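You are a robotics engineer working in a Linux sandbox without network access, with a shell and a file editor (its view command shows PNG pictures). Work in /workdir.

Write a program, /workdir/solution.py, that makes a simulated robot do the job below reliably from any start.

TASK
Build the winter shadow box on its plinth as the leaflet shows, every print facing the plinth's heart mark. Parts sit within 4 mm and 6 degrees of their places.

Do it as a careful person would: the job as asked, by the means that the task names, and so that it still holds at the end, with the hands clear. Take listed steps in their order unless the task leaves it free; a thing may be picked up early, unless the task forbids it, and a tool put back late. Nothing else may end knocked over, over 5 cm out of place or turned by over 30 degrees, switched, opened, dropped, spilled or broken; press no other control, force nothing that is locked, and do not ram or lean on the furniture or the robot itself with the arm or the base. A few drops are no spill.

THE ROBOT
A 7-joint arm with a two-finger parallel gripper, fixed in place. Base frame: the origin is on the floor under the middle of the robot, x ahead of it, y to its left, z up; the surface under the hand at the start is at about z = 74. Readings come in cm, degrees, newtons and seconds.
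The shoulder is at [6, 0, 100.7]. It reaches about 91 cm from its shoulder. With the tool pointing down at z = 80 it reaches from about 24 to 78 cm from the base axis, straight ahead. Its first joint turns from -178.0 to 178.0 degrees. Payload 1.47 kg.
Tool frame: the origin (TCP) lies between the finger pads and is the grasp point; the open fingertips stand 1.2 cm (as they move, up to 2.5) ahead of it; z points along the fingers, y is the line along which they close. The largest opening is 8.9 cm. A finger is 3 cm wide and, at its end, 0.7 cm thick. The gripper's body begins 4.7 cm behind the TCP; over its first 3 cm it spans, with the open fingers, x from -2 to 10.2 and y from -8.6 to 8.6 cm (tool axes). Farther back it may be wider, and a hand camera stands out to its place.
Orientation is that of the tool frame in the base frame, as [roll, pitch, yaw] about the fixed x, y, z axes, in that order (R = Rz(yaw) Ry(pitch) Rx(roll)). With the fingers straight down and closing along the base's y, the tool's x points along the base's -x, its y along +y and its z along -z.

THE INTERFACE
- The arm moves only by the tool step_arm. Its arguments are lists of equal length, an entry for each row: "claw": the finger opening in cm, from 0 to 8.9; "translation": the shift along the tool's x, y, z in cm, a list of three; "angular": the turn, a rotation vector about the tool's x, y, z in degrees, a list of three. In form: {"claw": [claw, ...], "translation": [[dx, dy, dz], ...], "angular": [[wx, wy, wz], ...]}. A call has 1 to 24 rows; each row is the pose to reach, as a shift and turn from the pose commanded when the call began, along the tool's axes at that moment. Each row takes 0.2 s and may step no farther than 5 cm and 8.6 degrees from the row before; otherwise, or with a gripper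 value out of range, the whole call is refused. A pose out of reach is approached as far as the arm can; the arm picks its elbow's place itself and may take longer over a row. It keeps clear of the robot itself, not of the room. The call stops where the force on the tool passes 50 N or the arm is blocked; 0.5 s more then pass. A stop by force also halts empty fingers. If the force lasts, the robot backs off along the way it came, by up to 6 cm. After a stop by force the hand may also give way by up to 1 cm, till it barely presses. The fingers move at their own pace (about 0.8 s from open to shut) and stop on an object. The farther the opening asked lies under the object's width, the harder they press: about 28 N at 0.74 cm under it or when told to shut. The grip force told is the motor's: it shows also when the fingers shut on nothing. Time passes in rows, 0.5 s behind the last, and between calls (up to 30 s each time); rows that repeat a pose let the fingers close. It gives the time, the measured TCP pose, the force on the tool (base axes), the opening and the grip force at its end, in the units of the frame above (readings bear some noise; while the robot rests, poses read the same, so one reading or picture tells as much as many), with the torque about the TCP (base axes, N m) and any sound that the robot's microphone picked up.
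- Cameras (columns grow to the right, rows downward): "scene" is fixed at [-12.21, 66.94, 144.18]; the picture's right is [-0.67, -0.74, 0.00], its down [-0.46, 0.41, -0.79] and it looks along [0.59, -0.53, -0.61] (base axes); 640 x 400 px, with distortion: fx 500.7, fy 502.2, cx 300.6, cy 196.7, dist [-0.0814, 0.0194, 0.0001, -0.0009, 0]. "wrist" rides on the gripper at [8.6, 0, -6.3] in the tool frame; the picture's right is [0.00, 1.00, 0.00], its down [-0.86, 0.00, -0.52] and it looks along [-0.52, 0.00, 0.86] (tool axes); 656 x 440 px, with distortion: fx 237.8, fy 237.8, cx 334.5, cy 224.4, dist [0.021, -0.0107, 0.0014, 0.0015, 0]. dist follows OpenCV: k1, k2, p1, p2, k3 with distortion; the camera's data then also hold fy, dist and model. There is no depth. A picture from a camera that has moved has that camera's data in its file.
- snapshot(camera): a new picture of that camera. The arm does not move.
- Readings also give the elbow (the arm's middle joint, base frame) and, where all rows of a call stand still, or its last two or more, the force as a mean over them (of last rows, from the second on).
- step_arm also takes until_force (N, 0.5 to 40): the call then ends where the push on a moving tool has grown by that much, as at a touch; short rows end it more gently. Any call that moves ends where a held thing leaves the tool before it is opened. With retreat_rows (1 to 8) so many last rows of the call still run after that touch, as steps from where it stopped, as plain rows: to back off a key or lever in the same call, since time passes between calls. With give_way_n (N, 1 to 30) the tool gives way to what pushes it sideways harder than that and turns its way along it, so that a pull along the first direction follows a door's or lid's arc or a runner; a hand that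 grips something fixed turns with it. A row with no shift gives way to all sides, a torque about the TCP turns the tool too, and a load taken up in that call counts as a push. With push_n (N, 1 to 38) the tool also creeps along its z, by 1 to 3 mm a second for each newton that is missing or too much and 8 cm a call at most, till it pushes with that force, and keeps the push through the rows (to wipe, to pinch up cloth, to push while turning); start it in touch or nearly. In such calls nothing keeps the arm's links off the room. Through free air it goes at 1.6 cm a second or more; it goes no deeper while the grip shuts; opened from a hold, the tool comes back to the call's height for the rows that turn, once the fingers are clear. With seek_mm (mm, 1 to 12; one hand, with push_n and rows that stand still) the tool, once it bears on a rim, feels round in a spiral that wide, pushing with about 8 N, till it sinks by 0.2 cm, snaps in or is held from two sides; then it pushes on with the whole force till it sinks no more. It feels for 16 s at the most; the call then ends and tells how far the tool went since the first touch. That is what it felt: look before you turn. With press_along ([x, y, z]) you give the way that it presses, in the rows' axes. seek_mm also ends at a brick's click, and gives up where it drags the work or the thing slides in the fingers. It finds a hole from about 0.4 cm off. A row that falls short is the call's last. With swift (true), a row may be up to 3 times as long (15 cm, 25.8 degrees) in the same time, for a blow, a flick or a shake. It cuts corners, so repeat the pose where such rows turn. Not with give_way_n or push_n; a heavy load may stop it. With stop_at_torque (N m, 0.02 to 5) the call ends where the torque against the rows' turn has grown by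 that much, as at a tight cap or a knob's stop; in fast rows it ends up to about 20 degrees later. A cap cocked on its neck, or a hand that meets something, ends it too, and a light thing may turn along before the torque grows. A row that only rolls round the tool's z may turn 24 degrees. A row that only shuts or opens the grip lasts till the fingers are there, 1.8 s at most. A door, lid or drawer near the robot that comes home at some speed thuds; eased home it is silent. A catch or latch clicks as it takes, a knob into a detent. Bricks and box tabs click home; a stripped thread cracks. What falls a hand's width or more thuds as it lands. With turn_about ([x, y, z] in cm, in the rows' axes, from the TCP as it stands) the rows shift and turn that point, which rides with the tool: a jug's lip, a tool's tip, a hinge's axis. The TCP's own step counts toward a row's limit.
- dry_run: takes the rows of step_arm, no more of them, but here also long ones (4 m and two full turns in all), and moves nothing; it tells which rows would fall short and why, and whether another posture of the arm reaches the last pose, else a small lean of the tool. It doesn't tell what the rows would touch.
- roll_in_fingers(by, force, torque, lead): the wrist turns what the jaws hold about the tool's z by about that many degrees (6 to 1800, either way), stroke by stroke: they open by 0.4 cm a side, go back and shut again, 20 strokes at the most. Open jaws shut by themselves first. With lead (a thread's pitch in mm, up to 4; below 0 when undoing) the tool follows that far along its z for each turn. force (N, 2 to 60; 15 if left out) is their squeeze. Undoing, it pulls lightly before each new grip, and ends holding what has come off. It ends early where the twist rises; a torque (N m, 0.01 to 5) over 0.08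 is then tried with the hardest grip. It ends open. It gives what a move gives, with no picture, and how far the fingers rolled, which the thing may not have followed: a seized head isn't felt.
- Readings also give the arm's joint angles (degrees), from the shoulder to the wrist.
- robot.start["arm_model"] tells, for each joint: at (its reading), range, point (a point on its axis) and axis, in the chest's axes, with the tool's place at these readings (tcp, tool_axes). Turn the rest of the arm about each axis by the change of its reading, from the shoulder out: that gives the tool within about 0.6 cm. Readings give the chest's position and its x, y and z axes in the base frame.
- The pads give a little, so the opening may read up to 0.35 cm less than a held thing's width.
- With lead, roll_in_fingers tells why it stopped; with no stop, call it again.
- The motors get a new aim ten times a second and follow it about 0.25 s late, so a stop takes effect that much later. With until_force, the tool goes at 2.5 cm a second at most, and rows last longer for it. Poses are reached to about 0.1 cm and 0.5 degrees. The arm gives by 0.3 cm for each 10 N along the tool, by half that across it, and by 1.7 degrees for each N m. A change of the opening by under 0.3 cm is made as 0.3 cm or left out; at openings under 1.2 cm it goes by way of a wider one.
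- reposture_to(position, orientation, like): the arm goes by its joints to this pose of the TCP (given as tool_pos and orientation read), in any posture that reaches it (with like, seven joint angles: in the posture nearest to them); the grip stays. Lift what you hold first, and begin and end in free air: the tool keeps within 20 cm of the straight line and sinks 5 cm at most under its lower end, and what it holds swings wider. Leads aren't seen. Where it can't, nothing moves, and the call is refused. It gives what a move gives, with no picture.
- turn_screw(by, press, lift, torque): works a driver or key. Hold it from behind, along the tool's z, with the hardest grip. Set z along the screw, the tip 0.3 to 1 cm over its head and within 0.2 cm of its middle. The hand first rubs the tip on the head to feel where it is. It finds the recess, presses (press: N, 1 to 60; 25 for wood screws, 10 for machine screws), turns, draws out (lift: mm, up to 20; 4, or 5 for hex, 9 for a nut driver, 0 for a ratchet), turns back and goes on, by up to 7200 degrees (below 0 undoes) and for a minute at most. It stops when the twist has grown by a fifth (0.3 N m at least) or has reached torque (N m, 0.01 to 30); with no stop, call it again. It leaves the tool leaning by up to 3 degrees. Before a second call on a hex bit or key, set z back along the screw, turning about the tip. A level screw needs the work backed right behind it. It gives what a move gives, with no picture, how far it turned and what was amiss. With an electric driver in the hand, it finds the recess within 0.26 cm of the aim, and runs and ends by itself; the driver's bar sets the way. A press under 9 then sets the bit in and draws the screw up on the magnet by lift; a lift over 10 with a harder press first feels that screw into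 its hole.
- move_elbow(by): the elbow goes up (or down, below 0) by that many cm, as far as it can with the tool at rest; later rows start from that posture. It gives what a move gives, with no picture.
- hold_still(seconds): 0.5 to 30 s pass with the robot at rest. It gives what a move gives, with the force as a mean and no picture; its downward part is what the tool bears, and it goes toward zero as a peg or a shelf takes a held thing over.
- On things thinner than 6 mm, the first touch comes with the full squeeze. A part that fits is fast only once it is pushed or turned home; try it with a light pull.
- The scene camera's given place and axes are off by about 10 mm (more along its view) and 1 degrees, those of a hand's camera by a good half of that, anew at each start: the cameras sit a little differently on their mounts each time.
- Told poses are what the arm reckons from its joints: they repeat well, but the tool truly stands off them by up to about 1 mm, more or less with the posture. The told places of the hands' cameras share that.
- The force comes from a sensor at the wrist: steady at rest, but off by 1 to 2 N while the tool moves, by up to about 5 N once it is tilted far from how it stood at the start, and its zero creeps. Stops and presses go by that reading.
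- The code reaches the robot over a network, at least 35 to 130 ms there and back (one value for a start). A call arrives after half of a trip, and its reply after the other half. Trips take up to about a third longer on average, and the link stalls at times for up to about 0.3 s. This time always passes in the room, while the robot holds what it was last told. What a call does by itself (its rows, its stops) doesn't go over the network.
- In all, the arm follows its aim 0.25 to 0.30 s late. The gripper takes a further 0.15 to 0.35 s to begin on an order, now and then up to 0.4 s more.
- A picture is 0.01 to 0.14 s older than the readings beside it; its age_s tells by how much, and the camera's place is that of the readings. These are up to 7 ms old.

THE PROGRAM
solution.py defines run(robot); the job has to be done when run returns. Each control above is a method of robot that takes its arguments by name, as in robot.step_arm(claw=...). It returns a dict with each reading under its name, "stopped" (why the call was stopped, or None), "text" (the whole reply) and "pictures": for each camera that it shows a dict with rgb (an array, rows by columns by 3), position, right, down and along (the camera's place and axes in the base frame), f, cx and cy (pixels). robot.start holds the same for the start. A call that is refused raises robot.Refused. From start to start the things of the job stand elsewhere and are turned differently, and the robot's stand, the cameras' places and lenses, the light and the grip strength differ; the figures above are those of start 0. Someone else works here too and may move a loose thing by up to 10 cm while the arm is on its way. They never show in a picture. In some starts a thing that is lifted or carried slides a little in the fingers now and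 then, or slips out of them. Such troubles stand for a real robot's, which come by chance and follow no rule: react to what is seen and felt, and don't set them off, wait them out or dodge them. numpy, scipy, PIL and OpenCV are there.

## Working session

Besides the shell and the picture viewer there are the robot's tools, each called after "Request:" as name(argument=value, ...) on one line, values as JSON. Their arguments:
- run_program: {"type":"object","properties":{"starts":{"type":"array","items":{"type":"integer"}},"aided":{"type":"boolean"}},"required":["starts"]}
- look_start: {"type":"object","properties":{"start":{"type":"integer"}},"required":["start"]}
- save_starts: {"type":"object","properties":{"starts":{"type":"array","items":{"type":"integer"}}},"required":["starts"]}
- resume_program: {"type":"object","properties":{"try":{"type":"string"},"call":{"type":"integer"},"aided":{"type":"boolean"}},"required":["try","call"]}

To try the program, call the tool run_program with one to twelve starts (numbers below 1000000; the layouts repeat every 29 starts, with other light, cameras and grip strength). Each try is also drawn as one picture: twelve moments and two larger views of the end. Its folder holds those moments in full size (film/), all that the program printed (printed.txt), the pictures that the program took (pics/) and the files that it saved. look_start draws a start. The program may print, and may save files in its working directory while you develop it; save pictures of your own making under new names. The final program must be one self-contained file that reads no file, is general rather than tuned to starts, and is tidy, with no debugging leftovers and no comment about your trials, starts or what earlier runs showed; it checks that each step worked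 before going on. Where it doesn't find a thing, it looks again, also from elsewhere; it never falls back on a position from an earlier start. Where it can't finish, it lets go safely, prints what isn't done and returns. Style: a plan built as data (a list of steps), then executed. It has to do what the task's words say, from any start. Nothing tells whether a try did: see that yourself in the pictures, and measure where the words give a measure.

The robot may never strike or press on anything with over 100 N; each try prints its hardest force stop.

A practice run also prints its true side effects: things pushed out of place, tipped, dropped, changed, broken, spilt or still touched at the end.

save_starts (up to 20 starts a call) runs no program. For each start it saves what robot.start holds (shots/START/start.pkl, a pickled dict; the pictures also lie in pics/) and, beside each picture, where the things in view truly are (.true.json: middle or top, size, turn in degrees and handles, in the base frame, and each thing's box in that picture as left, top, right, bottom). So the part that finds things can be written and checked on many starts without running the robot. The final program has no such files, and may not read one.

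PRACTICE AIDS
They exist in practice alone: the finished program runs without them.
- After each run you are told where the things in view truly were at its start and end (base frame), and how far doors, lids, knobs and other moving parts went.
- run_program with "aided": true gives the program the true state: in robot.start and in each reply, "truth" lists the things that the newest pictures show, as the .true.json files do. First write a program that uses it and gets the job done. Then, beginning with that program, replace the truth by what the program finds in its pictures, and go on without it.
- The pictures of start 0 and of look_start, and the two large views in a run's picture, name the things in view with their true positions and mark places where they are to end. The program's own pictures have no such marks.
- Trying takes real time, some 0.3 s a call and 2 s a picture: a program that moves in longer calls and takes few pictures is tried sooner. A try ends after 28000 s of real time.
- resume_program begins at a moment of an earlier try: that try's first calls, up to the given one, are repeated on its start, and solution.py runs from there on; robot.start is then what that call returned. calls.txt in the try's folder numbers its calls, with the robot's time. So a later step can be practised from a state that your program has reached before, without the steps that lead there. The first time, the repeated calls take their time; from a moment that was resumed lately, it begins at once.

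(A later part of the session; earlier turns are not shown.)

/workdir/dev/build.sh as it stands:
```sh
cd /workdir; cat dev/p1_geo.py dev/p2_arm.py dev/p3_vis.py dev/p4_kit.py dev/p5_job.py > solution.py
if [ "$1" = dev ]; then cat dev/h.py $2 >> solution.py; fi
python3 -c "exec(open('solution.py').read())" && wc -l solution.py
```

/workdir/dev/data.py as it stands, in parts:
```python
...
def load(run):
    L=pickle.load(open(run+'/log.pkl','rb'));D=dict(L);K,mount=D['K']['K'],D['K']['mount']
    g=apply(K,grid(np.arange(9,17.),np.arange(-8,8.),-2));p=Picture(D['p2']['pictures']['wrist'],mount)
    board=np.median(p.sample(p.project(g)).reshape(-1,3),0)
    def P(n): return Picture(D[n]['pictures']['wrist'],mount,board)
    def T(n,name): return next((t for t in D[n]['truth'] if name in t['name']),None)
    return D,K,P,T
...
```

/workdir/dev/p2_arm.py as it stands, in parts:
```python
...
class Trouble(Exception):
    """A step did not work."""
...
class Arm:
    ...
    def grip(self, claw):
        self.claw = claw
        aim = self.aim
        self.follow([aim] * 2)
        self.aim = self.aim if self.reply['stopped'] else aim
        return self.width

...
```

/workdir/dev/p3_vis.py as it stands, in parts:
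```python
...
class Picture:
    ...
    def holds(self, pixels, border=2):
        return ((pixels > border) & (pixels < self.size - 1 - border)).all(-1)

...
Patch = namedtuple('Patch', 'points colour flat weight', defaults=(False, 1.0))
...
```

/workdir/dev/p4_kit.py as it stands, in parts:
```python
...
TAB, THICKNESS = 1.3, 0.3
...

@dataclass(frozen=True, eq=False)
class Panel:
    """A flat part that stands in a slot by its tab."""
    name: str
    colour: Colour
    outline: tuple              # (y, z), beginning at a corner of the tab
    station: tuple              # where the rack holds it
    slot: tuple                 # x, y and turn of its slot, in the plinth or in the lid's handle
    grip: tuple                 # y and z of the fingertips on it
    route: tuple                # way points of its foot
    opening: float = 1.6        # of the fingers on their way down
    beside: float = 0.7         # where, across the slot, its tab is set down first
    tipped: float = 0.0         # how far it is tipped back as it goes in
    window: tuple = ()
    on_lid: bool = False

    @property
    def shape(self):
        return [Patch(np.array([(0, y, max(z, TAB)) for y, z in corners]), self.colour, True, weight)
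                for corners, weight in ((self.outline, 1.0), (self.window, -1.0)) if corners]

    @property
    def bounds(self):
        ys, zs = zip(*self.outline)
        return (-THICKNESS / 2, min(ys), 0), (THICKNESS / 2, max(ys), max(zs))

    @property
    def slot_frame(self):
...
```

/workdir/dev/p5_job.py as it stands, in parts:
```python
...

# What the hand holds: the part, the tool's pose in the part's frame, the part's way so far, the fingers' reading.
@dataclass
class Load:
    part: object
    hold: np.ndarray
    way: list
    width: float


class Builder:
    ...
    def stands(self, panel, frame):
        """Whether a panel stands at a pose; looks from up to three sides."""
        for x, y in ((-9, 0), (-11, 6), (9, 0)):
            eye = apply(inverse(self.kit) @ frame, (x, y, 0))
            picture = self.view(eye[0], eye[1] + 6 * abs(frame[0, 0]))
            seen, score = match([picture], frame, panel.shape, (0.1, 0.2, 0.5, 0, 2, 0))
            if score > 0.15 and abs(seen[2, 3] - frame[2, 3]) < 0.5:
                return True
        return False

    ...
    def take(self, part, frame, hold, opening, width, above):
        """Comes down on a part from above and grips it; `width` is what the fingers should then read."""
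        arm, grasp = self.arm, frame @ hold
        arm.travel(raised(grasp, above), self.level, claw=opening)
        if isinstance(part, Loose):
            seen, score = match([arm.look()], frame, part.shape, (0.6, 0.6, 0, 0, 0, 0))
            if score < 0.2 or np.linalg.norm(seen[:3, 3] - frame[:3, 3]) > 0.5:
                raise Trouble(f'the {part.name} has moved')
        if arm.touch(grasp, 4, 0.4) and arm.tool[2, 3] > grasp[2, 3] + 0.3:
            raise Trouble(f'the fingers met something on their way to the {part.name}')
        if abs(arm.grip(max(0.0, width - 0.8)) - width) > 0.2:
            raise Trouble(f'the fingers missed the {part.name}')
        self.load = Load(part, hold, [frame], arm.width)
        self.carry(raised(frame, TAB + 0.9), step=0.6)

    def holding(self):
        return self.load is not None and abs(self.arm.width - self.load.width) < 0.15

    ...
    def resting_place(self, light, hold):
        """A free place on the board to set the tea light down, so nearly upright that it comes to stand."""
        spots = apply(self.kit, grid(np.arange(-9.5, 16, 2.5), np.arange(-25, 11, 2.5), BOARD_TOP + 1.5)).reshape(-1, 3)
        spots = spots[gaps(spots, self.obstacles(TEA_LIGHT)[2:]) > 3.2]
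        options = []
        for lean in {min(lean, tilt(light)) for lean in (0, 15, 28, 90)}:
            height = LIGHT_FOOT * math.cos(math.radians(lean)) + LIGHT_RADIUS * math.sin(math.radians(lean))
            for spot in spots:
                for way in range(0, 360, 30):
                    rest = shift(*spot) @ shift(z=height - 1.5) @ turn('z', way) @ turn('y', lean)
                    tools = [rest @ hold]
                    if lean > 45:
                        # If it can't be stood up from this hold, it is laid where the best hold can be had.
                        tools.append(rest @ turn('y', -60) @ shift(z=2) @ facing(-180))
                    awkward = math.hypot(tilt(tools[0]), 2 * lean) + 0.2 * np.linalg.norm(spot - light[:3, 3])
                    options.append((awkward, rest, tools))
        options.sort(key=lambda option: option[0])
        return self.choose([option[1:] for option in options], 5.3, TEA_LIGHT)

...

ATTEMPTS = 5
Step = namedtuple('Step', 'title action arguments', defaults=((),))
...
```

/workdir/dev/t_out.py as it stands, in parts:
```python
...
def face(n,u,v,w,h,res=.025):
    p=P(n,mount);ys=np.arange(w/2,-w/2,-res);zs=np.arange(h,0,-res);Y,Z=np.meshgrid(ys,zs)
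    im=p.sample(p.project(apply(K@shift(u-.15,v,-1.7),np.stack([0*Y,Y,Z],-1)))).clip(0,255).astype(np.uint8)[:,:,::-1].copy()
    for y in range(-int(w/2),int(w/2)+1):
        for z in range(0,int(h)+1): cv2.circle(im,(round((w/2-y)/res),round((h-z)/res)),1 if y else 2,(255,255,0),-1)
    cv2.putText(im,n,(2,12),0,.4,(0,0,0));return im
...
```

Request:
run_program(starts=[30,44,34], aided=true)

```text
start 30: the program ran to its end; ended at 513 s after 292 calls; force stops 0; side effects: none; picture: runs/015_start30/film.png
truly, at the start (base frame, cm): night sky panel middle [51.7, 46.5, 80.5], turned -90.0 degrees; snowy hills panel middle [43.2, 46.5, 78.9], turned -90.0 degrees; village panel middle [38.7, 46.5, 78.7], turned -90.0 degrees; fir tree middle [33.2, 50.5, 78.2], turned -90.0 degrees; snowman middle [33.2, 42.5, 78.0], turned -90.0 degrees; side wall middle [46.7, 7.5, 80.5], turned -90.0 degrees; side wall middle [51.7, 7.5, 80.5], turned -90.0 degrees; window frame middle [47.5, 46.5, 80.5], turned -90.0 degrees; heart topper middle [27.7, 50.5, 77.8], turned -90.0 degrees; round topper middle [27.7, 42.5, 77.8], turned -90.0 degrees; battery tea light middle [46.6, 24.3, 77.3], turned 171.0 degrees; shadow box lid middle [33.2, 7.5, 76.4], turned -90.0 degrees; shadow box kit board middle [39.2, 27.0, 75.3], turned -90.0 degrees; slotted plinth middle [36.2, 27.0, 76.0], turned -90.0 degrees; shadow box leaflet middle [69.4, 28.4, 87.3], turned -85.0 degrees
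truly, at the end (base frame, cm): snowy hills panel middle [36.8, 27.1, 79.3], turned -90.0 degrees; village panel middle [34.8, 27.0, 79.1], turned -90.0 degrees; fir tree middle [32.8, 30.5, 78.6], turned -90.0 degrees; snowman middle [32.8, 23.7, 78.4], turned -90.0 degrees; side wall middle [36.2, 33.8, 80.9], turned 180.0 degrees; side wall middle [36.2, 20.3, 80.9], turned 180.0 degrees; window frame middle [30.6, 27.0, 80.9], turned -90.0 degrees; heart topper middle [36.3, 29.6, 89.1], turned -90.0 degrees; round topper middle [36.4, 24.8, 89.1], turned -90.0 degrees; shadow box lid middle [36.3, 27.2, 86.5], turned -90.0 degrees; slotted plinth middle [36.2, 27.1, 76.0], turned -90.0 degrees; shadow box kit board middle [39.2, 27.0, 75.3], turned -90.0 degrees; shadow box leaflet middle [69.4, 28.4, 87.3], turned -85.0 degrees
The shadow box is built.

start 44: the program ran to its end; ended at 819 s after 457 calls; force stops 0; side effects: none; picture: runs/015_start44/film.png
truly, at the start (base frame, cm): night sky panel middle [51.7, 41.5, 80.5], turned -90.0 degrees; snowy hills panel middle [43.2, 41.5, 78.9], turned -90.0 degrees; village panel middle [38.7, 41.5, 78.7], turned -90.0 degrees; fir tree middle [33.2, 45.5, 78.2], turned -90.0 degrees; snowman middle [33.2, 37.5, 78.0], turned -90.0 degrees; side wall middle [46.7, 2.5, 80.5], turned -90.0 degrees; side wall middle [51.7, 2.5, 80.5], turned -90.0 degrees; window frame middle [47.5, 41.5, 80.5], turned -90.0 degrees; heart topper middle [27.7, 45.5, 77.8], turned -90.0 degrees; round topper middle [27.7, 37.5, 77.8], turned -90.0 degrees; battery tea light middle [58.7, 15.3, 75.8], turned 90.0 degrees; shadow box lid middle [29.7, 4.2, 76.4], turned -162.0 degrees; folded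 teal t-shirt middle [58.2, -18.4, 77.0], turned -89.0 degrees; slotted plinth middle [36.2, 22.0, 76.0], turned -90.0 degrees; folded teal t-shirt middle [58.8, -17.8, 75.0], turned -91.0 degrees; shadow box kit board middle [39.2, 22.0, 75.3], turned -90.0 degrees
truly, at the end (base frame, cm): side wall middle [36.2, 28.8, 80.9], turned -180.0 degrees; side wall middle [36.1, 15.3, 80.9], turned -180.0 degrees; window frame middle [30.5, 22.0, 80.9], turned -90.0 degrees; heart topper middle [36.2, 24.4, 89.1], turned -90.0 degrees; round topper middle [36.1, 19.6, 89.1], turned -90.0 degrees; shadow box lid middle [36.2, 22.0, 86.5], turned -90.0 degrees; slotted plinth middle [36.2, 22.0, 76.0], turned -90.0 degrees; shadow box kit board middle [39.2, 22.0, 75.3], turned -90.0 degrees
set the tea light in its well: the fingers missed the tea light
set the tea light in its well: the tea light has moved
set the tea light in its well: the fingers missed the tea light
The shadow box is built.

start 34: the program ran to its end; ended at 571 s after 318 calls; force stops 0; side effects: none; picture: runs/015_start34/film.png
truly, at the start (base frame, cm): night sky panel middle [51.7, 41.5, 80.5], turned -90.0 degrees; snowy hills panel middle [43.2, 41.5, 78.9], turned -90.0 degrees; village panel middle [38.7, 41.5, 78.7], turned -90.0 degrees; fir tree middle [33.2, 45.5, 78.2], turned -90.0 degrees; snowman middle [33.2, 37.5, 78.0], turned -90.0 degrees; side wall middle [46.7, 2.5, 80.5], turned -90.0 degrees; side wall middle [51.7, 2.5, 80.5], turned -90.0 degrees; window frame middle [47.5, 41.5, 80.5], turned -90.0 degrees; heart topper middle [27.7, 45.5, 77.8], turned -90.0 degrees; round topper middle [27.7, 37.5, 77.8], turned -90.0 degrees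; battery tea light middle [22.7, 21.7, 76.8], turned 130.0 degrees; shadow box lid middle [36.5, 2.5, 76.4], turned 168.0 degrees; folded teal t-shirt middle [58.2, -18.4, 77.0], turned -89.0 degrees; slotted plinth middle [36.2, 22.0, 76.0], turned -90.0 degrees; folded teal t-shirt middle [58.8, -17.8, 75.0], turned -91.0 degrees; shadow box kit board middle [39.2, 22.0, 75.3], turned -90.0 degrees
truly, at the end (base frame, cm): side wall middle [36.2, 28.7, 80.9], turned -180.0 degrees; window frame middle [30.6, 21.9, 80.9], turned -90.0 degrees; heart topper middle [36.3, 24.5, 89.1], turned -90.0 degrees; round topper middle [36.3, 19.7, 89.1], turned -90.0 degrees; shadow box lid middle [36.3, 22.0, 86.5], turned 90.0 degrees; slotted plinth middle [36.2, 22.0, 76.0], turned -90.0 degrees; shadow box kit board middle [39.2, 22.0, 75.3], turned -90.0 degrees
The shadow box is built.
```

```bash
cd /workdir
cut -c1-190 runs/015_start30/out.txt; sed -n '/tea light in its/,/night sky in/p' runs/015_start44/out.txt | cut -c1-190
```

```text
[0] == find the plinth 0.0
[2] slots [35.8 26.2 77.   0.   0.   0. ] 0.85416013
[18] plinth [36.15 27.05 76.99  0.01  0.    0.03] 0.98 [ 0.04 -0.59  0.33  0.81  0.26  0.21]
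[18] == set the snowman in its slot 22.2
[23]   match [ 0.03 -0.08 -0.3   0.   -1.45 -0.  ] 0.64 | snowman [-2.94 15.45  1.  ] tilt 0 yaw -90.0
[27] took snowman 0.31 yaw -90 pitch 0 [48.9, 18.2, 8.9, 119.6, -4.1, 42.4, -29.5]
[30]   set_down [-2.7 -3.4  0. ] 0 hold [-0.    0.    4.74] yaw -90 pitch 0
[34]   lower_in [ 0.01 -0.   -0.  ] [ 0.  -0.4  3. ]
[39]   match [ 0.01 -0.05 -0.4   0.   -1.3  -0.  ] 0.64 | snowman [-3.35 -3.45  1.41] tilt 0 yaw -90.0
[39] == set the fir tree in its slot 65.2
[43]   match [ 0.01 -0.08 -0.27  0.   -0.28 -0.  ] 0.54 | fir tree [-2.94 23.45  1.2 ] tilt 0 yaw -90.0
[47] took fir tree 0.27 yaw -90 pitch 0 [53.1, 29.8, 9.9, 101.8, -6.4, 49.0, -24.1]
[50]   set_down [-2.7  3.4  0. ] 0 hold [ 0.   -0.    4.66] yaw -90 pitch 0
[53]   lower_in [-0.03 -0.01 -0.01] [-0.2  0.5  0.3]
[58]   match [-0.03 -0.11 -0.32 -0.    0.05 -0.  ] 0.53 | fir tree [-3.35  3.35  1.61] tilt 0 yaw -90.0
[58] == set the village in its slot 100.6
[62]   match [-0.04  0.03 -0.29  0.   -2.26 -0.  ] 0.54 | village panel [ 2.56 19.45  1.7 ] tilt 0 yaw -90.0
[66] took village 0.27 yaw -90 pitch 0 [48.6, 28.1, 7.0, 104.1, -4.6, 47.9, -32.2]
[69]   set_down [-0.7  0.   0. ] 0 hold [ 0.   -0.3   4.76] yaw -90 pitch 0
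[73]   lower_in [ 0.02 -0.01 -0.01] [-0.3 -0.4  2.6]
[78]   match [-0.06  0.03 -0.29  0.   -1.92 -0.  ] 0.51 | village panel [-1.35 -0.05  2.11] tilt 0 yaw -90.0
[78] == set the snowy hills in its slot 138.0
[82]   match [-0.18 -0.02 -0.08  0.    1.36  0.  ] 0.75 | snowy hills panel [ 7.06 19.44  1.9 ] tilt 0 yaw -90.0
[86] took snowy hills 0.27 yaw -90 pitch 0 [48.5, 34.9, 5.7, 88.0, -3.9, 57.3, -34.7]
[89]   set_down [1.3 0.  0. ] 0 hold [-0.    2.6   7.52] yaw -90 pitch 0
[92]   lower_in [ 0.02  0.01 -0.01] [ 0.2 -0.1  0.5]
[97]   match [-0.11  0.02  0.03  0.    0.25 -0.  ] 0.54 | snowy hills panel [ 0.65 -0.05  2.31] tilt 0 yaw -90.0
[97] == set the tea light in its well 172.2
[107]   pose lid 4 [ -3.04 -19.52  -0.76] 1.2 0 0.58 | shadow box lid [ -2.96 -19.55  -0.59] tilt 0 yaw -90.0
[107]   pose lid 4 [-19.12 -38.13  -0.67] 0.5 -20 0.01 | shadow box lid [ -2.96 -19.55  -0.59] tilt 0 yaw -90.0
[107]   pose lid 4 [26.84  5.24 -0.64] 0.5 50 0.01 | shadow box leaflet [33.25  1.33 10.31] tilt 0 yaw -85.0
[107]   pose tea light 4 [10.41 -2.75 -0.66] 2.2 0 0.38 | battery tea light [10.45 -2.76  0.31] tilt 0 yaw 171.0
[107]   pose tea light 4 [ -7.59 -25.39  -1.46] 40.5 -81 0.19 | shadow box lid [ -2.96 -19.55  -0.59] tilt 0 yaw -90.0
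[107]   pose tea light 4 [ -0.99 -25.62  -1.54] 44.9 -101 0.13 | shadow box lid [ -2.96 -19.55  -0.59] tilt 0 yaw -90.0
[113]   pose tea light 3 [10.41 -2.77 -0.67] 1.3 0 0.6 | battery tea light [10.45 -2.76  0.31] tilt 0 yaw 171.0
[116]   match [-0.18  0.01  0.    0.    0.    0.  ] 0.44 | battery tea light [10.45 -2.76  0.31] tilt 0 yaw 171.0
[119] took tea light 3.67 yaw -180 pitch 0 [38.6, 14.4, -7.8, 127.3, 3.0, 38.5, 29.0]
[122]   set_down [ 3.2 -4.2  1.4] 0 hold [ 0.   -0.    2.55] yaw -180 pitch 0
[125]   lower_in [-0.01 -0.   -0.06] [0.1 0.3 0.5]
[132]   match [ 0.03  0.09 -0.02  0.    0.    0.  ] 0.65 | battery tea light [3.25 0.05 0.91] tilt 0 yaw 171.0
[132] == set the night sky in its slot 233.7
[136]   match [ 0.05 -0.09 -0.26  0.    0.09  0.  ] 0.79 | night sky panel [15.56 19.44  3.5 ] tilt 0 yaw -90.0
[140] took night sky 0.27 yaw -90 pitch 0 [43.9, 41.8, 2.5, 73.8, -1.9, 64.5, -43.5]
[143]   set_down [6.4 0.  0. ] 0 hold [-0.    0.    9.14] yaw -90 pitch 0
[146]   lower_in [ 0.   -0.02  0.05] [0.1 0.5 0.2]
[151]   match [-0.01 -0.04 -0.09  0.   -0.28 -0.  ] 0.79 | night sky panel [ 5.65 -0.05  3.91] tilt 0 yaw -90.0
[151] == set the left wall in its slot 267.9
[155]   match [-0.06 -0.05 -0.11 -0.    0.34  0.  ] 0.46 | side wall [ 10.54 -19.56   3.51] tilt 0 yaw -90.0
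[159] took left wall 0.27 yaw -90 pitch 0 [31.3, -3.0, -20.6, 137.2, -1.6, 45.5, -78.3]
[162]   set_down [0.   7.55 0.  ] 0 hold [0.   0.   9.66] yaw -180 pitch 0
[165]   lower_in [ 0.02 -0.03  0.  ] [0.1 0.1 0. ]
[170]   match [-0.19 -0.01 -0.02  0.    1.36 -0.  ] 0.39 | side wall [0.05 6.75 3.91] tilt 0 yaw 180.0
[170] == set the right wall in its slot 305.7
[174]   match [-0.04 -0.04 -0.03  0.    0.02 -0.  ] 0.56 | side wall [ 15.54 -19.56   3.51] tilt 0 yaw -90.0
[178] took right wall 0.27 yaw -90 pitch 0 [28.5, 6.2, -19.4, 126.7, 2.7, 47.5, -82.6]
[181]   set_down [ 0.   -7.55  0.  ] 0 hold [0.   0.   9.65] yaw -180 pitch 0
[185]   lower_in [-0.01 -0.   -0.03] [0.1 0.  3.1]
[190]   match [ 0.07 -0.19 -0.17  0.    0.48  0.  ] 0.53 | side wall [-0.05 -6.75  3.91] tilt 0 yaw 180.0
[190] == set the window frame in its slot 346.5
[194]   match [-0.08 -0.06 -0.21 -0.    0.85  0.  ] 0.57 | window frame [11.36 19.44  3.5 ] tilt 0 yaw -90.0
[198] took window frame 0.27 yaw -90 pitch 0 [46.8, 35.1, 2.1, 84.5, -1.5, 60.5, -40.8]
[201]   set_down [-6.4 -0.   0. ] 5 hold [0.01 0.   9.35] yaw -90 pitch 5
[204]   lower_in [ 0.03 -0.03  0.68] [ 0.4  0.6 -0.5]
[213]   match [-0.2   0.05  0.01 -0.    0.21  0.  ] 0.54 | window frame [-5.65  0.05  3.91] tilt 0 yaw -90.0
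[213] == put the lid on 386.7
[223]   pose lid 4 [ -3.04 -19.58  -0.76] 1.6 0 0.52 | shadow box lid [ -2.96 -19.55  -0.59] tilt 0 yaw -90.0
[223]   pose lid 4 [-18.46 -38.36  -0.64] 0.2 -27 0.01 | shadow box lid [ -2.96 -19.55  -0.59] tilt 0 yaw -90.0
[223]   pose lid 4 [27.04  5.66 -0.66] 1.2 30 0.01 | shadow box leaflet [33.25  1.33 10.31] tilt 0 yaw -85.0
[229]   pose lid 3 [ -3.01 -19.5   -0.72] 0.9 0 0.7 | shadow box lid [ -2.96 -19.55  -0.59] tilt 0 yaw -90.0
[232]   match [ 0.02 -0.1   0.    0.    0.    0.  ] 0.77 | shadow box lid [ -2.96 -19.55  -0.59] tilt 0 yaw -90.0
[235] took lid 1.79 yaw -90 pitch 1 [37.2, -21.4, -25.6, 165.6, -14.7, 34.6, -64.7]
[237]   match [ 0.01 -0.07 -0.09 -0.36  0.33 -0.13] 0.72 | shadow box lid [ 0.05  0.05 13.41] tilt 1 yaw -90.0
[240]   lower_in [-0.02  0.07 -0.06] [-0.3  0.1 -0.6]
[247]   match [-0.01  0.13 -0.12  0.38 -0.04  0.6 ] 0.72 | shadow box lid [-0.05  0.15  9.51] tilt 0 yaw -90.0
[247]   handle [ 0.    0.16 10.91 -0.01 -0.    0.2 ]
[247] == set the heart topper in its slot 431.8
[251]   match [-0.05 -0.15 -0.52 -0.    0.91 -0.  ] 0.39 | heart topper [-8.44 23.45  0.8 ] tilt 0 yaw -90.0
[253]   match [-0.06 -0.09 -0.33  0.    0.18 -0.  ] 0.3 | heart topper [-8.44 23.45  0.8 ] tilt 0 yaw -90.0
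[257] took heart topper 0.27 yaw -90 pitch 0 [54.3, 26.3, 13.8, 108.3, -8.3, 46.4, -17.6]
[260]   set_down [ 0.58  2.56 10.91] 0 hold [-0.   -0.    4.49] yaw -90 pitch 0
[264]   lower_in [ 0.08  0.01 -0.04] [-0.8 -0.2  3.9]
[269]   match [-0.01 -0.06 -0.08 -0.    1.22 -0.  ] 0.79 | heart topper [ 0.05  2.55 12.11] tilt 1 yaw -90.0
[269] == set the round topper in its slot 470.9
[273]   match [ 0.02 -0.12 -0.51  0.   -0.9  -0.  ] 0.38 | round topper [-8.44 15.45  0.8 ] tilt 0 yaw -90.0
[275]   match [-0.03 -0.18 -0.34  0.   -0.36  0.  ] 0.3 | round topper [-8.44 15.45  0.8 ] tilt 0 yaw -90.0
[279] took round topper 0.31 yaw -90 pitch 0 [49.7, 14.3, 13.6, 126.0, -5.5, 40.1, -22.9]
[282]   set_down [ 0.59 -2.24 10.91] 0 hold [-0.   -0.    4.52] yaw -90 pitch 0
[286]   lower_in [ 0.13 -0.02 -0.05] [-0.3 -0.7  4.3]
[291]   match [-0.06  0.01  0.11 -0.    1.45 -0.  ] 0.67 | round topper [ 0.25 -2.25 12.11] tilt 1 yaw -90.0
[291] == take the hand away 510.6
[98] == set the tea light in its well 183.5
[108]   pose lid 4 [ -6.49 -17.82  -0.63] 1.3 -72 0.6 | shadow box lid [ -6.39 -17.9   -0.5 ] tilt 0 yaw -162.0
[108]   pose lid 4 [-19.05 -38.71  -0.49] 0.8 29 0.02 | shadow box lid [ -6.39 -17.9   -0.5 ] tilt 0 yaw -162.0
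[108]   pose lid 4 [26.48 -7.03 -0.65] 2.0 -46 0.04 | battery tea light [22.59 -6.74 -1.1 ] tilt 90 yaw 90.0
[108]   pose tea light 4 [21.91 -6.68 -1.3 ] 83.7 0 0.34 | battery tea light [22.59 -6.74 -1.1 ] tilt 90 yaw 90.0
[108]   pose tea light 4 [ -9.83 -23.37  -0.58] 46.7 -61 0.15 | shadow box lid [ -6.39 -17.9   -0.5 ] tilt 0 yaw -162.0
[108]   pose tea light 4 [ 27.78 -15.82  -0.76] 69.3 -120 0.14 | battery tea light [22.59 -6.74 -1.1 ] tilt 90 yaw 90.0
[114]   pose tea light 3 [21.84 -6.67 -1.2 ] 85.8 1 0.55 | battery tea light [22.59 -6.74 -1.1 ] tilt 90 yaw 90.0
[118]   match [0.18 0.03 0.   0.   0.   0.  ] 0.42 | battery tea light [22.59 -6.74 -1.1 ] tilt 90 yaw 90.0
[121] took tea light 3.72 yaw 1 pitch 0 [21.3, 27.4, -5.4, 110.0, 3.5, 42.7, -167.7]
[125]   set_down [15.5  -2.5  -0.05] 86 hold [-1.69  0.    0.58] yaw -270 pitch 0
[139]   pose tea light 4 [15.47 -2.64 -0.06] 87.4 -85 0.37 | battery tea light [15.58 -1.75 -0.  ] tilt 90 yaw -179.0
[139]   pose tea light 4 [-10.71 -23.72  -1.66] 68.1 78 0.14 | shadow box lid [ -6.39 -17.9   -0.5 ] tilt 0 yaw -162.0
[139]   pose tea light 4 [ 27.91 -15.93  -0.86] 69.6 -120 0.15 | side wall [ 15.62 -19.55   3.6 ] tilt 0 yaw -90.0
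[145]   pose tea light 3 [15.53 -2.69 -0.15] 89.8 95 0.57 | battery tea light [15.58 -1.75 -0.  ] tilt 90 yaw -179.0
[149]   match [-0.04  0.02 -0.    0.    0.    0.  ] 0.65 | battery tea light [15.58 -1.75 -0.  ] tilt 90 yaw -179.0
[151] TROUBLE take the fingers missed the tea light
[152] let_go False [15.43 -1.8   1.57] | battery tea light [15.58 -1.75 -0.  ] tilt 90 yaw -177.0
[164]   pose tea light 4 [15.66 -2.59 -0.06] 86.8 -84 0.37 | battery tea light [15.68 -1.75 -0.  ] tilt 90 yaw -177.0
[164]   pose tea light 4 [-10.64 -23.59  -1.46] 40.0 -20 0.13 | shadow box lid [ -6.39 -17.9   -0.5 ] tilt 0 yaw -162.0
[164]   pose tea light 4 [ 27.96 -15.95  -0.93] 69.9 -120 0.15 | side wall [ 15.62 -19.55   3.6 ] tilt 0 yaw -90.0
[170]   pose tea light 3 [15.71 -2.56 -0.1 ] 89.7 97 0.57 | battery tea light [15.68 -1.75 -0.  ] tilt 90 yaw -177.0
[174]   match [ 0.21  0.06 -0.    0.    0.    0.  ] 0.02 | battery tea light [14.76  5.14 -0.  ] tilt 90 yaw -160.0
[174] TROUBLE take the tea light has moved
[175] let_go False [15.54 -1.68  7.09] | battery tea light [14.36  7.64 -0.  ] tilt 90 yaw -162.0
[187]   pose tea light 4 [14.48  6.84  0.06] 85.6 -77 0.24 | battery tea light [14.36  7.64 -0.  ] tilt 90 yaw -162.0
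[187]   pose tea light 4 [-10.73 -23.77  -1.73] 68.8 78 0.14 | shadow box lid [ -6.39 -17.9   -0.5 ] tilt 0 yaw -162.0
[187]   pose tea light 4 [ 28.07 -15.92  -1.24] 60.0 0 0.15 | side wall [ 15.62 -19.55   3.6 ] tilt 0 yaw -90.0
[193]   pose tea light 3 [14.59  6.85  0.05] 85.3 -76 0.58 | battery tea light [14.36  7.64 -0.  ] tilt 90 yaw -162.0
[198]   match [ 0.01 -0.03  0.    0.    0.    0.  ] 0.36 | battery tea light [14.36  7.64 -0.  ] tilt 90 yaw -162.0
[201] took tea light 3.68 yaw -251 pitch 0 [50.9, 25.3, -18.7, 112.6, 11.4, 44.0, 97.1]
[204]   set_down [15.5  -2.5  -0.04] 85 hold [-1.87  0.    0.6 ] yaw -270 pitch 0
[218]   pose tea light 4 [15.37 -2.51 -0.06] 87.1 -85 0.38 | battery tea light [15.38 -1.65 -0.  ] tilt 90 yaw -180.0
[218]   pose tea light 4 [-10.73 -23.75  -1.73] 68.7 78 0.14 | shadow box lid [ -6.39 -17.9   -0.5 ] tilt 0 yaw -162.0
[218]   pose tea light 4 [ 28.68 -15.9   -1.72] 78.0 132 0.15 | side wall [ 15.62 -19.55   3.6 ] tilt 0 yaw -90.0
[224]   pose tea light 3 [15.41 -2.51 -0.09] 89.5 95 0.58 | battery tea light [15.38 -1.65 -0.  ] tilt 90 yaw -180.0
[228]   match [-0.01  0.02 -0.    0.    0.    0.  ] 0.65 | battery tea light [15.38 -1.65 -0.  ] tilt 90 yaw -180.0
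[230] TROUBLE take the fingers missed the tea light
[231] let_go False [15.28 -1.56  1.64] | battery tea light [15.48 -1.65 -0.  ] tilt 90 yaw -177.0
[243]   pose tea light 4 [15.72 -2.46 -0.05] 87.3 -84 0.38 | battery tea light [15.78 -1.55 -0.  ] tilt 90 yaw -177.0
[243]   pose tea light 4 [-10.38 -23.53  -1.34] 61.2 80 0.13 | shadow box lid [ -6.39 -17.9   -0.5 ] tilt 0 yaw -162.0
[243]   pose tea light 4 [ 27.79 -15.8   -0.7 ] 69.8 -120 0.14 | side wall [ 15.62 -19.55   3.6 ] tilt 0 yaw -90.0
[249]   pose tea light 3 [15.78 -2.45 -0.12] 89.8 97 0.57 | battery tea light [15.78 -1.55 -0.  ] tilt 90 yaw -177.0
[254]   match [-0.2  -0.01  0.    0.    0.    0.  ] 0.56 | battery tea light [15.78 -1.55 -0.  ] tilt 90 yaw -177.0
[257] took tea light 3.68 yaw -254 pitch 30 [47.3, 27.1, -13.2, 111.5, -27.2, 55.7, 127.3]
[261]   set_down [13.  -2.5  0.1] 28 hold [-1.71  0.19  1.63] yaw -82 pitch 33
[274]   pose tea light 4 [12.52 -1.32 -0.68] 3.1 0 0.34 | battery tea light [12.48 -1.36  0.4 ] tilt 0 yaw 72.0
[274]   pose tea light 4 [-10.78 -23.77  -1.79] 70.0 77 0.14 | shadow box lid [ -6.39 -17.9   -0.5 ] tilt 0 yaw -162.0
[274]   pose tea light 4 [ 27.83 -15.86  -0.79] 69.8 -120 0.15 | side wall [ 15.62 -19.55   3.6 ] tilt 0 yaw -90.0
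[280]   pose tea light 3 [12.47 -1.34 -0.66] 2.0 0 0.57 | battery tea light [12.48 -1.36  0.4 ] tilt 0 yaw 72.0
[283]   match [0.03 0.03 0.   0.   0.   0.  ] 0.67 | battery tea light [12.48 -1.36  0.4 ] tilt 0 yaw 72.0
[286] took tea light 3.72 yaw -90 pitch 0 [34.6, 14.6, -8.7, 127.2, 3.4, 38.5, -66.8]
[289]   set_down [ 3.21 -4.2   1.4 ] 0 hold [0.   0.   2.54] yaw -180 pitch 0
[292]   lower_in [ 0.01 -0.03 -0.08] [ 0.3 -0.4  1.9]
[299]   match [-0.07 -0.01 -0.04  0.    0.    0.  ] 0.61 | battery tea light [ 3.27 -0.08  1.  ] tilt 0 yaw -18.0
[299] == set the night sky in its slot 522.4
```

```bash
cd /workdir; sed -n '150,153p' runs/015_start44/calls.txt | cut -c1-400; sed -n '/tea light in its/,/night sky in/p' runs/015_start34/out.txt | grep -v "pose .* 4 " | cut -c1-170
python3 - <<'E'
s=open('/workdir/dev/p4_kit.py').read()
s=s.replace('''    @property
    def shape(self):
        return [Patch(np.array([(0, y, max(z, TAB)) for y, z in corners]), self.colour, True, weight)
''','''    def face(self, side):
        """What shows of its front (side -1) or back (side 1) when it stands in a slot."""
        return [Patch(np.array([(side * THICKNESS / 2, y, max(z, TAB)) for y, z in corners]), self.colour, True, weight)
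''')
open('/workdir/dev/p4_kit.py','w').write(s)
s=open('/workdir/dev/p5_job.py').read()
s=s.replace("frame, panel.shape, (0.1","frame, panel.face(np.sign(x)), (0.1")
s=s.replace('''        if abs(arm.grip(max(0.0, width - 0.8)) - width) > 0.2:
            raise Trouble(f'the fingers missed the {part.name}')
        self.load = Load(part, hold, [frame], arm.width)
''','''        if not (width + squeeze) / 2 < arm.grip(squeeze) < 1.15 * width + 0.15:
            raise Trouble(f'the fingers missed the {part.name}')
        self.load = Load(part, hold, [frame], (width + squeeze) / 2)
''').replace("arm, grasp = self.arm, frame @ hold\n","arm, grasp, squeeze = self.arm, frame @ hold, max(0.0, width - 0.8)\n")
s=s.replace("abs(self.arm.width - self.load.width) < 0.15","self.arm.width > self.load.least_width")
s=s.replace('''# What the hand holds: the part, the tool's pose in the part's frame, the part's way so far, the fingers' reading.
@dataclass
class Load:
    part: object
    hold: np.ndarray
    way: list
    width: float
''','''@dataclass
class Load:
    """What the hand holds."""
    part: object
    hold: np.ndarray            # the tool's pose in the part's frame
    way: list                   # the part's poses since it was taken
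    least_width: float          # if the fingers read less, it is gone
''')
s=s.replace("np.arange(-9.5, 16, 2.5)","np.arange(-9.5, 14, 2.5)").replace("ATTEMPTS = 5","ATTEMPTS = 6")
open('/workdir/dev/p5_job.py','w').write(s)
E
bash dev/build.sh dev
cat > dev/sum.py <<'E'
# summary of runs: sum.py RUNPREFIX
import sys,glob,re,pickle,numpy as np
np.set_printoptions(precision=2,suppress=True,linewidth=200)
for d in sorted(glob.glob(f'runs/{sys.argv[1]}_*'),key=lambda d:int(d.split('start')[1])):
    L=open(d+'/out.txt').read().split('\n');print('##',d,int(d.split('start')[1])%29,L[2][5:60] if len(L)>2 else '');step=''
    nom={'snowman':4.65,'fir':4.65,'village':4.75,'snowy':7.5,'night':9.05,'left':9.65,'right':9.65,'window':9.25,'heart':4.45,'round':4.45}
    for i,l in enumerate(L):
        if '==' in l: step=l.split()[4];continue
        show=any(k in l for k in('TROUBLE','STOP','FORCE','TEXT','let_go'))
        if 'took' in l: pitch=int(l.split('pitch')[1].split()[0])
        if 'set_down' in l and step in nom:
            z=float(l.split('hold [')[1].split(']')[0].split()[2])-nom[step]-2.45*(np.cos(np.radians(pitch))-1);show=abs(z)>.25;l+=f' slid {z:.2f}'
        if 'lower_in' in l:
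            n=int(l[1:].split(']')[0])-int(L[i-1][1:].split(']')[0]);show=n>5
            l+=f' calls {n}'
        if ' match' in l and step in nom:
            v=l.split('[')[2].split(']');z=float(v[0].split()[2]);q=float(v[1].split()[0]);show=abs(z)>.35 or q<.25
        if show: print('  ',step,re.sub(' +',' ',l)[:230])
E
```

```text
150 276.1 s step_arm
151 277.8 s step_arm
152 277.9 s snapshot
153 279.4 s step_arm
[95] == set the tea light in its well 171.8
[111]   pose tea light 3 [-13.14  -0.28  -0.98] 25.0 180 0.68 | battery tea light [-13.48  -0.27  -0.19] tilt 27 yaw 130.0
[115]   match [0.02 0.   0.   0.   0.   0.  ] 0.7 | battery tea light [-13.48  -0.27  -0.19] tilt 27 yaw 130.0
[118] took tea light 3.67 yaw -182 pitch 30 [69.3, -23.3, -2.3, 173.4, -60.0, 33.8, 121.7]
[122]   set_down [13.   0.  -0.6] 0 hold [0.18 0.   2.67] yaw 0 pitch 5
[141]   pose tea light 3 [13.03 -0.03 -0.58] 1.5 0 0.6 | battery tea light [13.02  0.06  0.31] tilt 0 yaw -44.0
[144]   match [-0.01  0.01  0.    0.    0.    0.  ] 0.64 | battery tea light [13.02  0.06  0.31] tilt 0 yaw -44.0
[147] took tea light 3.71 yaw -120 pitch 0 [34.7, 16.2, -7.8, 124.5, 3.3, 39.4, -35.5]
[150]   set_down [ 3.19 -4.2   1.4 ] 0 hold [ 0.   -0.    2.63] yaw -180 pitch 0
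[153]   lower_in [-0.06  0.04 -0.03] [-0.2  0.4  0.8]
[160]   match [-0.06 -0.02 -0.04  0.    0.    0.  ] 0.65 | battery tea light [3.12 0.08 0.91] tilt 0 yaw -104.0
[160] == set the night sky in its slot 288.8
1094 solution.py
```

Request:
run_program(starts=[47,49,55,51,40,35,43,38], aided=true)

```text
start 47: the program ran to its end; ended at 682 s after 379 calls; force stops 0; side effects: none; picture: runs/016_start47/film.png
truly, at the start (base frame, cm): night sky panel middle [51.7, 41.5, 80.5], turned -90.0 degrees; snowy hills panel middle [43.2, 41.5, 78.9], turned -90.0 degrees; village panel middle [38.7, 41.5, 78.7], turned -90.0 degrees; fir tree middle [33.2, 45.5, 78.2], turned -90.0 degrees; snowman middle [33.2, 37.5, 78.0], turned -90.0 degrees; side wall middle [46.7, 2.5, 80.5], turned -90.0 degrees; side wall middle [51.7, 2.5, 80.5], turned -90.0 degrees; window frame middle [47.5, 41.5, 80.5], turned -90.0 degrees; heart topper middle [27.7, 45.5, 77.8], turned -90.0 degrees; round topper middle [27.7, 37.5, 77.8], turned -90.0 degrees; battery tea light middle [59.0, 22.7, 75.8], turned -90.0 degrees; shadow box lid middle [28.9, 2.9, 76.4], turned -66.0 degrees; slotted plinth middle [36.2, 22.0, 76.0], turned -90.0 degrees; shadow box kit board middle [39.2, 22.0, 75.3], turned -90.0 degrees
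truly, at the end (base frame, cm): snowman middle [32.8, 18.6, 78.4], turned -89.0 degrees; side wall middle [36.2, 28.7, 80.9], turned -180.0 degrees; side wall middle [36.2, 15.3, 80.9], turned -180.0 degrees; window frame middle [30.6, 22.0, 80.9], turned -90.0 degrees; heart topper middle [36.2, 24.5, 89.1], turned -89.0 degrees; round topper middle [36.2, 19.7, 89.1], turned -90.0 degrees; shadow box lid middle [36.2, 22.1, 86.5], turned 90.0 degrees; slotted plinth middle [36.2, 22.0, 76.0], turned -90.0 degrees; shadow box kit board middle [39.2, 22.0, 75.3], turned -90.0 degrees
The shadow box is built.

start 49: the program ran to its end; ended at 311 s after 209 calls; force stops 0; side effects: none; picture: runs/016_start49/film.png
truly, at the start (base frame, cm): night sky panel middle [56.7, 46.5, 80.5], turned -90.0 degrees; snowy hills panel middle [48.2, 46.5, 78.9], turned -90.0 degrees; village panel middle [43.7, 46.5, 78.7], turned -90.0 degrees; fir tree middle [38.2, 50.5, 78.2], turned -90.0 degrees; snowman middle [38.2, 42.5, 78.0], turned -90.0 degrees; side wall middle [51.7, 7.5, 80.5], turned -90.0 degrees; side wall middle [56.7, 7.5, 80.5], turned -90.0 degrees; window frame middle [52.5, 46.5, 80.5], turned -90.0 degrees; heart topper middle [32.7, 50.5, 77.8], turned -90.0 degrees; round topper middle [32.7, 42.5, 77.8], turned -90.0 degrees; battery tea light middle [60.7, 17.2, 76.8], turned -53.0 degrees; shadow box lid middle [38.2, 7.5, 76.4], turned -90.0 degrees; slotted plinth middle [41.2, 27.0, 76.0], turned -90.0 degrees; shadow box kit board middle [44.2, 27.0, 75.3], turned -90.0 degrees
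truly, at the end (base frame, cm): snowy hills panel middle [41.8, 27.0, 79.3], turned -90.0 degrees; village panel middle [39.8, 27.0, 79.1], turned -90.0 degrees; fir tree middle [37.8, 30.4, 78.6], turned -90.0 degrees; snowman middle [37.8, 23.6, 78.4], turned -90.0 degrees; side wall middle [51.7, 7.5, 80.5], turned -90.0 degrees; side wall middle [56.7, 7.5, 80.5], turned -90.0 degrees; heart topper middle [32.7, 50.5, 77.8], turned -90.0 degrees; round topper middle [32.7, 42.5, 77.8], turned -90.0 degrees; battery tea light middle [60.7, 17.2, 76.8], turned -53.0 degrees; shadow box lid middle [38.2, 7.5, 76.4], turned -90.0 degrees; shadow box leaflet middle [75.5, 29.3, 87.3], turned -93.0 degrees; shadow box kit board middle [44.2, 27.0, 75.3], turned -90.0 degrees; slotted plinth middle [41.2, 27.0, 76.0], turned -90.0 degrees; folded teal t-shirt middle [63.2, -13.4, 77.0], turned -89.0 degrees; folded teal t-shirt middle [63.8, -12.8, 75.0], turned -91.0 degrees
set the tea light in its well: the hand has no room for the tea light
set the tea light in its well: the hand has no room for the tea light
set the tea light in its well: the hand has no room for the tea light
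set the tea light in its well: the hand has no room for the tea light
set the tea light in its well: the hand has no room for the tea light
set the tea light in its well: the hand has no room for the tea light
Not done: set the tea light in its well; set the night sky in its slot; set the left wall in its slot; set the right wall in its slot; set the window frame in its slot; put the lid on; set the heart topper in its slot; set the round topper in its slot; take the hand away

start 55: the program ran to its end; ended at 617 s after 335 calls; force stops 0; side effects: none; picture: runs/016_start55/film.png
truly, at the start (base frame, cm): night sky panel middle [66.7, 41.5, 80.5], turned -90.0 degrees; snowy hills panel middle [58.2, 41.5, 78.9], turned -90.0 degrees; village panel middle [53.7, 41.5, 78.7], turned -90.0 degrees; fir tree middle [48.2, 45.5, 78.2], turned -90.0 degrees; snowman middle [48.2, 37.5, 78.0], turned -90.0 degrees; side wall middle [61.7, 2.5, 80.5], turned -90.0 degrees; side wall middle [66.7, 2.5, 80.5], turned -90.0 degrees; window frame middle [62.5, 41.5, 80.5], turned -90.0 degrees; heart topper middle [42.7, 45.5, 77.8], turned -90.0 degrees; round topper middle [42.7, 37.5, 77.8], turned -90.0 degrees; battery tea light middle [63.3, 31.1, 77.3], turned 41.0 degrees; shadow box lid middle [42.4, 1.3, 76.4], turned 95.0 degrees; folded teal t-shirt middle [73.2, -18.4, 77.0], turned -89.0 degrees; slotted plinth middle [51.2, 22.0, 76.0], turned -90.0 degrees; folded teal t-shirt middle [73.8, -17.8, 75.0], turned -91.0 degrees
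truly, at the end (base frame, cm): snowman middle [47.8, 18.7, 78.4], turned -90.0 degrees; side wall middle [51.1, 28.8, 80.9], turned 180.0 degrees; side wall middle [51.1, 15.3, 80.9], turned -180.0 degrees; window frame middle [45.5, 22.0, 80.9], turned -90.0 degrees; heart topper middle [51.2, 24.6, 89.1], turned -90.0 degrees; round topper middle [51.2, 19.8, 89.1], turned -90.0 degrees; shadow box lid middle [51.2, 22.2, 86.5], turned 90.0 degrees; slotted plinth middle [51.1, 22.0, 76.0], turned -90.0 degrees; shadow box kit board middle [54.2, 22.0, 75.3], turned -90.0 degrees
The shadow box is built.

start 51: the program ran to its end; ended at 565 s after 319 calls; force stops 0; side effects: none; picture: runs/016_start51/film.png
truly, at the start (base frame, cm): night sky panel middle [51.7, 36.5, 80.5], turned -90.0 degrees; snowy hills panel middle [43.2, 36.5, 78.9], turned -90.0 degrees; village panel middle [38.7, 36.5, 78.7], turned -90.0 degrees; fir tree middle [33.2, 40.5, 78.2], turned -90.0 degrees; snowman middle [33.2, 32.5, 78.0], turned -90.0 degrees; side wall middle [46.7, -2.5, 80.5], turned -90.0 degrees; side wall middle [51.7, -2.5, 80.5], turned -90.0 degrees; window frame middle [47.5, 36.5, 80.5], turned -90.0 degrees; heart topper middle [27.7, 40.5, 77.8], turned -90.0 degrees; round topper middle [27.7, 32.5, 77.8], turned -90.0 degrees; battery tea light middle [40.1, -7.2, 77.3], turned 64.0 degrees; shadow box lid middle [27.7, -4.9, 76.3], turned 99.0 degrees; shadow box kit board middle [39.2, 17.0, 75.3], turned -90.0 degrees; slotted plinth middle [36.2, 17.0, 76.0], turned -90.0 degrees
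truly, at the end (base frame, cm): side wall middle [36.2, 23.7, 80.9], turned -180.0 degrees; window frame middle [30.6, 17.0, 80.9], turned -90.0 degrees; heart topper middle [36.3, 19.5, 89.1], turned -90.0 degrees; round topper middle [36.2, 14.7, 89.1], turned -90.0 degrees; shadow box lid middle [36.2, 17.1, 86.5], turned 90.0 degrees; slotted plinth middle [36.2, 17.0, 76.0], turned -90.0 degrees; shadow box kit board middle [39.2, 17.0, 75.3], turned -90.0 degrees
The shadow box is built.

start 40: the program ran to its end; ended at 572 s after 310 calls; force stops 0; side effects: none; picture: runs/016_start40/film.png
truly, at the start (base frame, cm): night sky panel middle [61.7, 51.5, 80.5], turned -90.0 degrees; snowy hills panel middle [53.2, 51.5, 78.9], turned -90.0 degrees; village panel middle [48.7, 51.5, 78.7], turned -90.0 degrees; fir tree middle [43.2, 55.5, 78.2], turned -90.0 degrees; snowman middle [43.2, 47.5, 78.0], turned -90.0 degrees; side wall middle [56.7, 12.5, 80.5], turned -90.0 degrees; side wall middle [61.7, 12.5, 80.5], turned -90.0 degrees; window frame middle [57.5, 51.5, 80.5], turned -90.0 degrees; heart topper middle [37.7, 55.5, 77.8], turned -90.0 degrees; round topper middle [37.7, 47.5, 77.8], turned -90.0 degrees; battery tea light middle [62.1, 35.0, 77.3], turned 45.0 degrees; shadow box lid middle [41.4, 6.8, 76.4], turned -84.0 degrees; slotted plinth middle [46.2, 32.0, 76.0], turned -90.0 degrees; shadow box kit board middle [49.2, 32.0, 75.3], turned -90.0 degrees
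truly, at the end (base frame, cm): snowman middle [42.8, 28.6, 78.4], turned -90.0 degrees; side wall middle [46.2, 38.8, 80.9], turned -180.0 degrees; side wall middle [46.3, 25.3, 80.9], turned -180.0 degrees; window frame middle [40.6, 32.1, 80.9], turned -90.0 degrees; heart topper middle [46.4, 34.5, 89.1], turned -90.0 degrees; round topper middle [46.4, 29.7, 89.1], turned -90.0 degrees; shadow box lid middle [46.4, 32.1, 86.5], turned -90.0 degrees; slotted plinth middle [46.2, 32.0, 76.0], turned -90.0 degrees; shadow box kit board middle [49.2, 32.0, 75.3], turned -90.0 degrees
The shadow box is built.

start 35: the program ran to its end; ended at 518 s after 287 calls; force stops 0; side effects: none; picture: runs/016_start35/film.png
truly, at the start (base frame, cm): night sky panel middle [61.7, 46.5, 80.5], turned -90.0 degrees; snowy hills panel middle [53.2, 46.5, 78.9], turned -90.0 degrees; village panel middle [48.7, 46.5, 78.7], turned -90.0 degrees; fir tree middle [43.2, 50.5, 78.2], turned -90.0 degrees; snowman middle [43.2, 42.5, 78.0], turned -90.0 degrees; side wall middle [56.7, 7.5, 80.5], turned -90.0 degrees; side wall middle [61.7, 7.5, 80.5], turned -90.0 degrees; window frame middle [57.5, 46.5, 80.5], turned -90.0 degrees; heart topper middle [37.7, 50.5, 77.8], turned -90.0 degrees; round topper middle [37.7, 42.5, 77.8], turned -90.0 degrees; battery tea light middle [57.8, 22.4, 77.3], turned -146.0 degrees; shadow box lid middle [40.9, -0.6, 76.2], turned -166.0 degrees; slotted plinth middle [46.2, 27.0, 76.0], turned -90.0 degrees; shadow box kit board middle [49.2, 27.0, 75.3], turned -90.0 degrees; folded teal t-shirt middle [68.2, -13.4, 77.0], turned -89.0 degrees; folded teal t-shirt middle [68.8, -12.8, 75.0], turned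 -91.0 degrees
truly, at the end (base frame, cm): side wall middle [46.2, 33.8, 80.9], turned 180.0 degrees; window frame middle [40.5, 27.1, 80.9], turned -90.0 degrees; heart topper middle [46.3, 29.5, 89.1], turned -91.0 degrees; round topper middle [46.2, 24.7, 89.1], turned -90.0 degrees; shadow box lid middle [46.3, 27.1, 86.5], turned -90.0 degrees; slotted plinth middle [46.1, 27.1, 76.0], turned -90.0 degrees; shadow box kit board middle [49.2, 27.0, 75.3], turned -90.0 degrees
The shadow box is built.

start 43: the program ran to its end; ended at 673 s after 403 calls; force stops 0; side effects: none; picture: runs/016_start43/film.png
truly, at the start (base frame, cm): night sky panel middle [61.7, 36.5, 80.5], turned -90.0 degrees; snowy hills panel middle [53.2, 36.5, 78.9], turned -90.0 degrees; village panel middle [48.7, 36.5, 78.7], turned -90.0 degrees; fir tree middle [43.2, 40.5, 78.2], turned -90.0 degrees; snowman middle [43.2, 32.5, 78.0], turned -90.0 degrees; side wall middle [56.7, -2.5, 80.5], turned -90.0 degrees; side wall middle [61.7, -2.5, 80.5], turned -90.0 degrees; window frame middle [57.5, 36.5, 80.5], turned -90.0 degrees; heart topper middle [37.7, 40.5, 77.8], turned -90.0 degrees; round topper middle [37.7, 32.5, 77.8], turned -90.0 degrees; battery tea light middle [35.1, 26.1, 77.3], turned -162.0 degrees; shadow box lid middle [41.5, -9.3, 76.4], turned -140.0 degrees; slotted plinth middle [46.2, 17.0, 76.0], turned -90.0 degrees; shadow box kit board middle [49.2, 17.0, 75.3], turned -90.0 degrees
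truly, at the end (base frame, cm): side wall middle [46.1, 23.7, 80.9], turned -180.0 degrees; window frame middle [40.5, 16.9, 80.9], turned -90.0 degrees; heart topper middle [46.1, 19.6, 89.1], turned -90.0 degrees; round topper middle [46.2, 14.7, 89.1], turned -90.0 degrees; shadow box lid middle [46.2, 17.1, 86.5], turned -90.0 degrees; slotted plinth middle [46.1, 17.0, 76.0], turned -90.0 degrees; shadow box kit board middle [49.2, 17.0, 75.3], turned -90.0 degrees
set the tea light in its well: the arm stopped: stopped in row 6: the held thing left the tool; the commanded pose is now the measured one
set the tea light in its well: the arm stopped: stopped in row 7: the held thing left the tool; the commanded pose is now the measured one
The shadow box is built.

start 38: the program ran to its end; ended at 547 s after 290 calls; force stops 0; side effects: none; picture: runs/016_start38/film.png
truly, at the start (base frame, cm): night sky panel middle [61.7, 46.5, 80.5], turned -90.0 degrees; snowy hills panel middle [53.2, 46.5, 78.9], turned -90.0 degrees; village panel middle [48.7, 46.5, 78.7], turned -90.0 degrees; fir tree middle [43.2, 50.5, 78.2], turned -90.0 degrees; snowman middle [43.2, 42.5, 78.0], turned -90.0 degrees; side wall middle [56.7, 7.5, 80.5], turned -90.0 degrees; side wall middle [61.7, 7.5, 80.5], turned -90.0 degrees; window frame middle [57.5, 46.5, 80.5], turned -90.0 degrees; heart topper middle [37.7, 50.5, 77.8], turned -90.0 degrees; round topper middle [37.7, 42.5, 77.8], turned -90.0 degrees; battery tea light middle [59.3, 21.7, 77.3], turned -106.0 degrees; shadow box lid middle [38.3, 1.6, 76.2], turned 5.0 degrees; slotted plinth middle [46.2, 27.0, 76.0], turned -90.0 degrees; shadow box kit board middle [49.2,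 27.0, 75.3], turned -90.0 degrees; shadow box leaflet middle [79.2, 23.0, 87.3], turned -95.0 degrees
truly, at the end (base frame, cm): side wall middle [46.2, 33.8, 80.9], turned -180.0 degrees; side wall middle [46.2, 20.2, 80.9], turned -180.0 degrees; window frame middle [40.6, 27.0, 80.9], turned -90.0 degrees; heart topper middle [46.2, 29.5, 89.1], turned -90.0 degrees; round topper middle [46.2, 24.7, 89.1], turned -90.0 degrees; shadow box lid middle [46.2, 27.1, 86.5], turned 90.0 degrees; slotted plinth middle [46.2, 27.0, 76.0], turned -90.0 degrees; shadow box kit board middle [49.2, 27.0, 75.3], turned -90.0 degrees; shadow box leaflet middle [79.2, 23.0, 87.3], turned -95.0 degrees
The shadow box is built.
```

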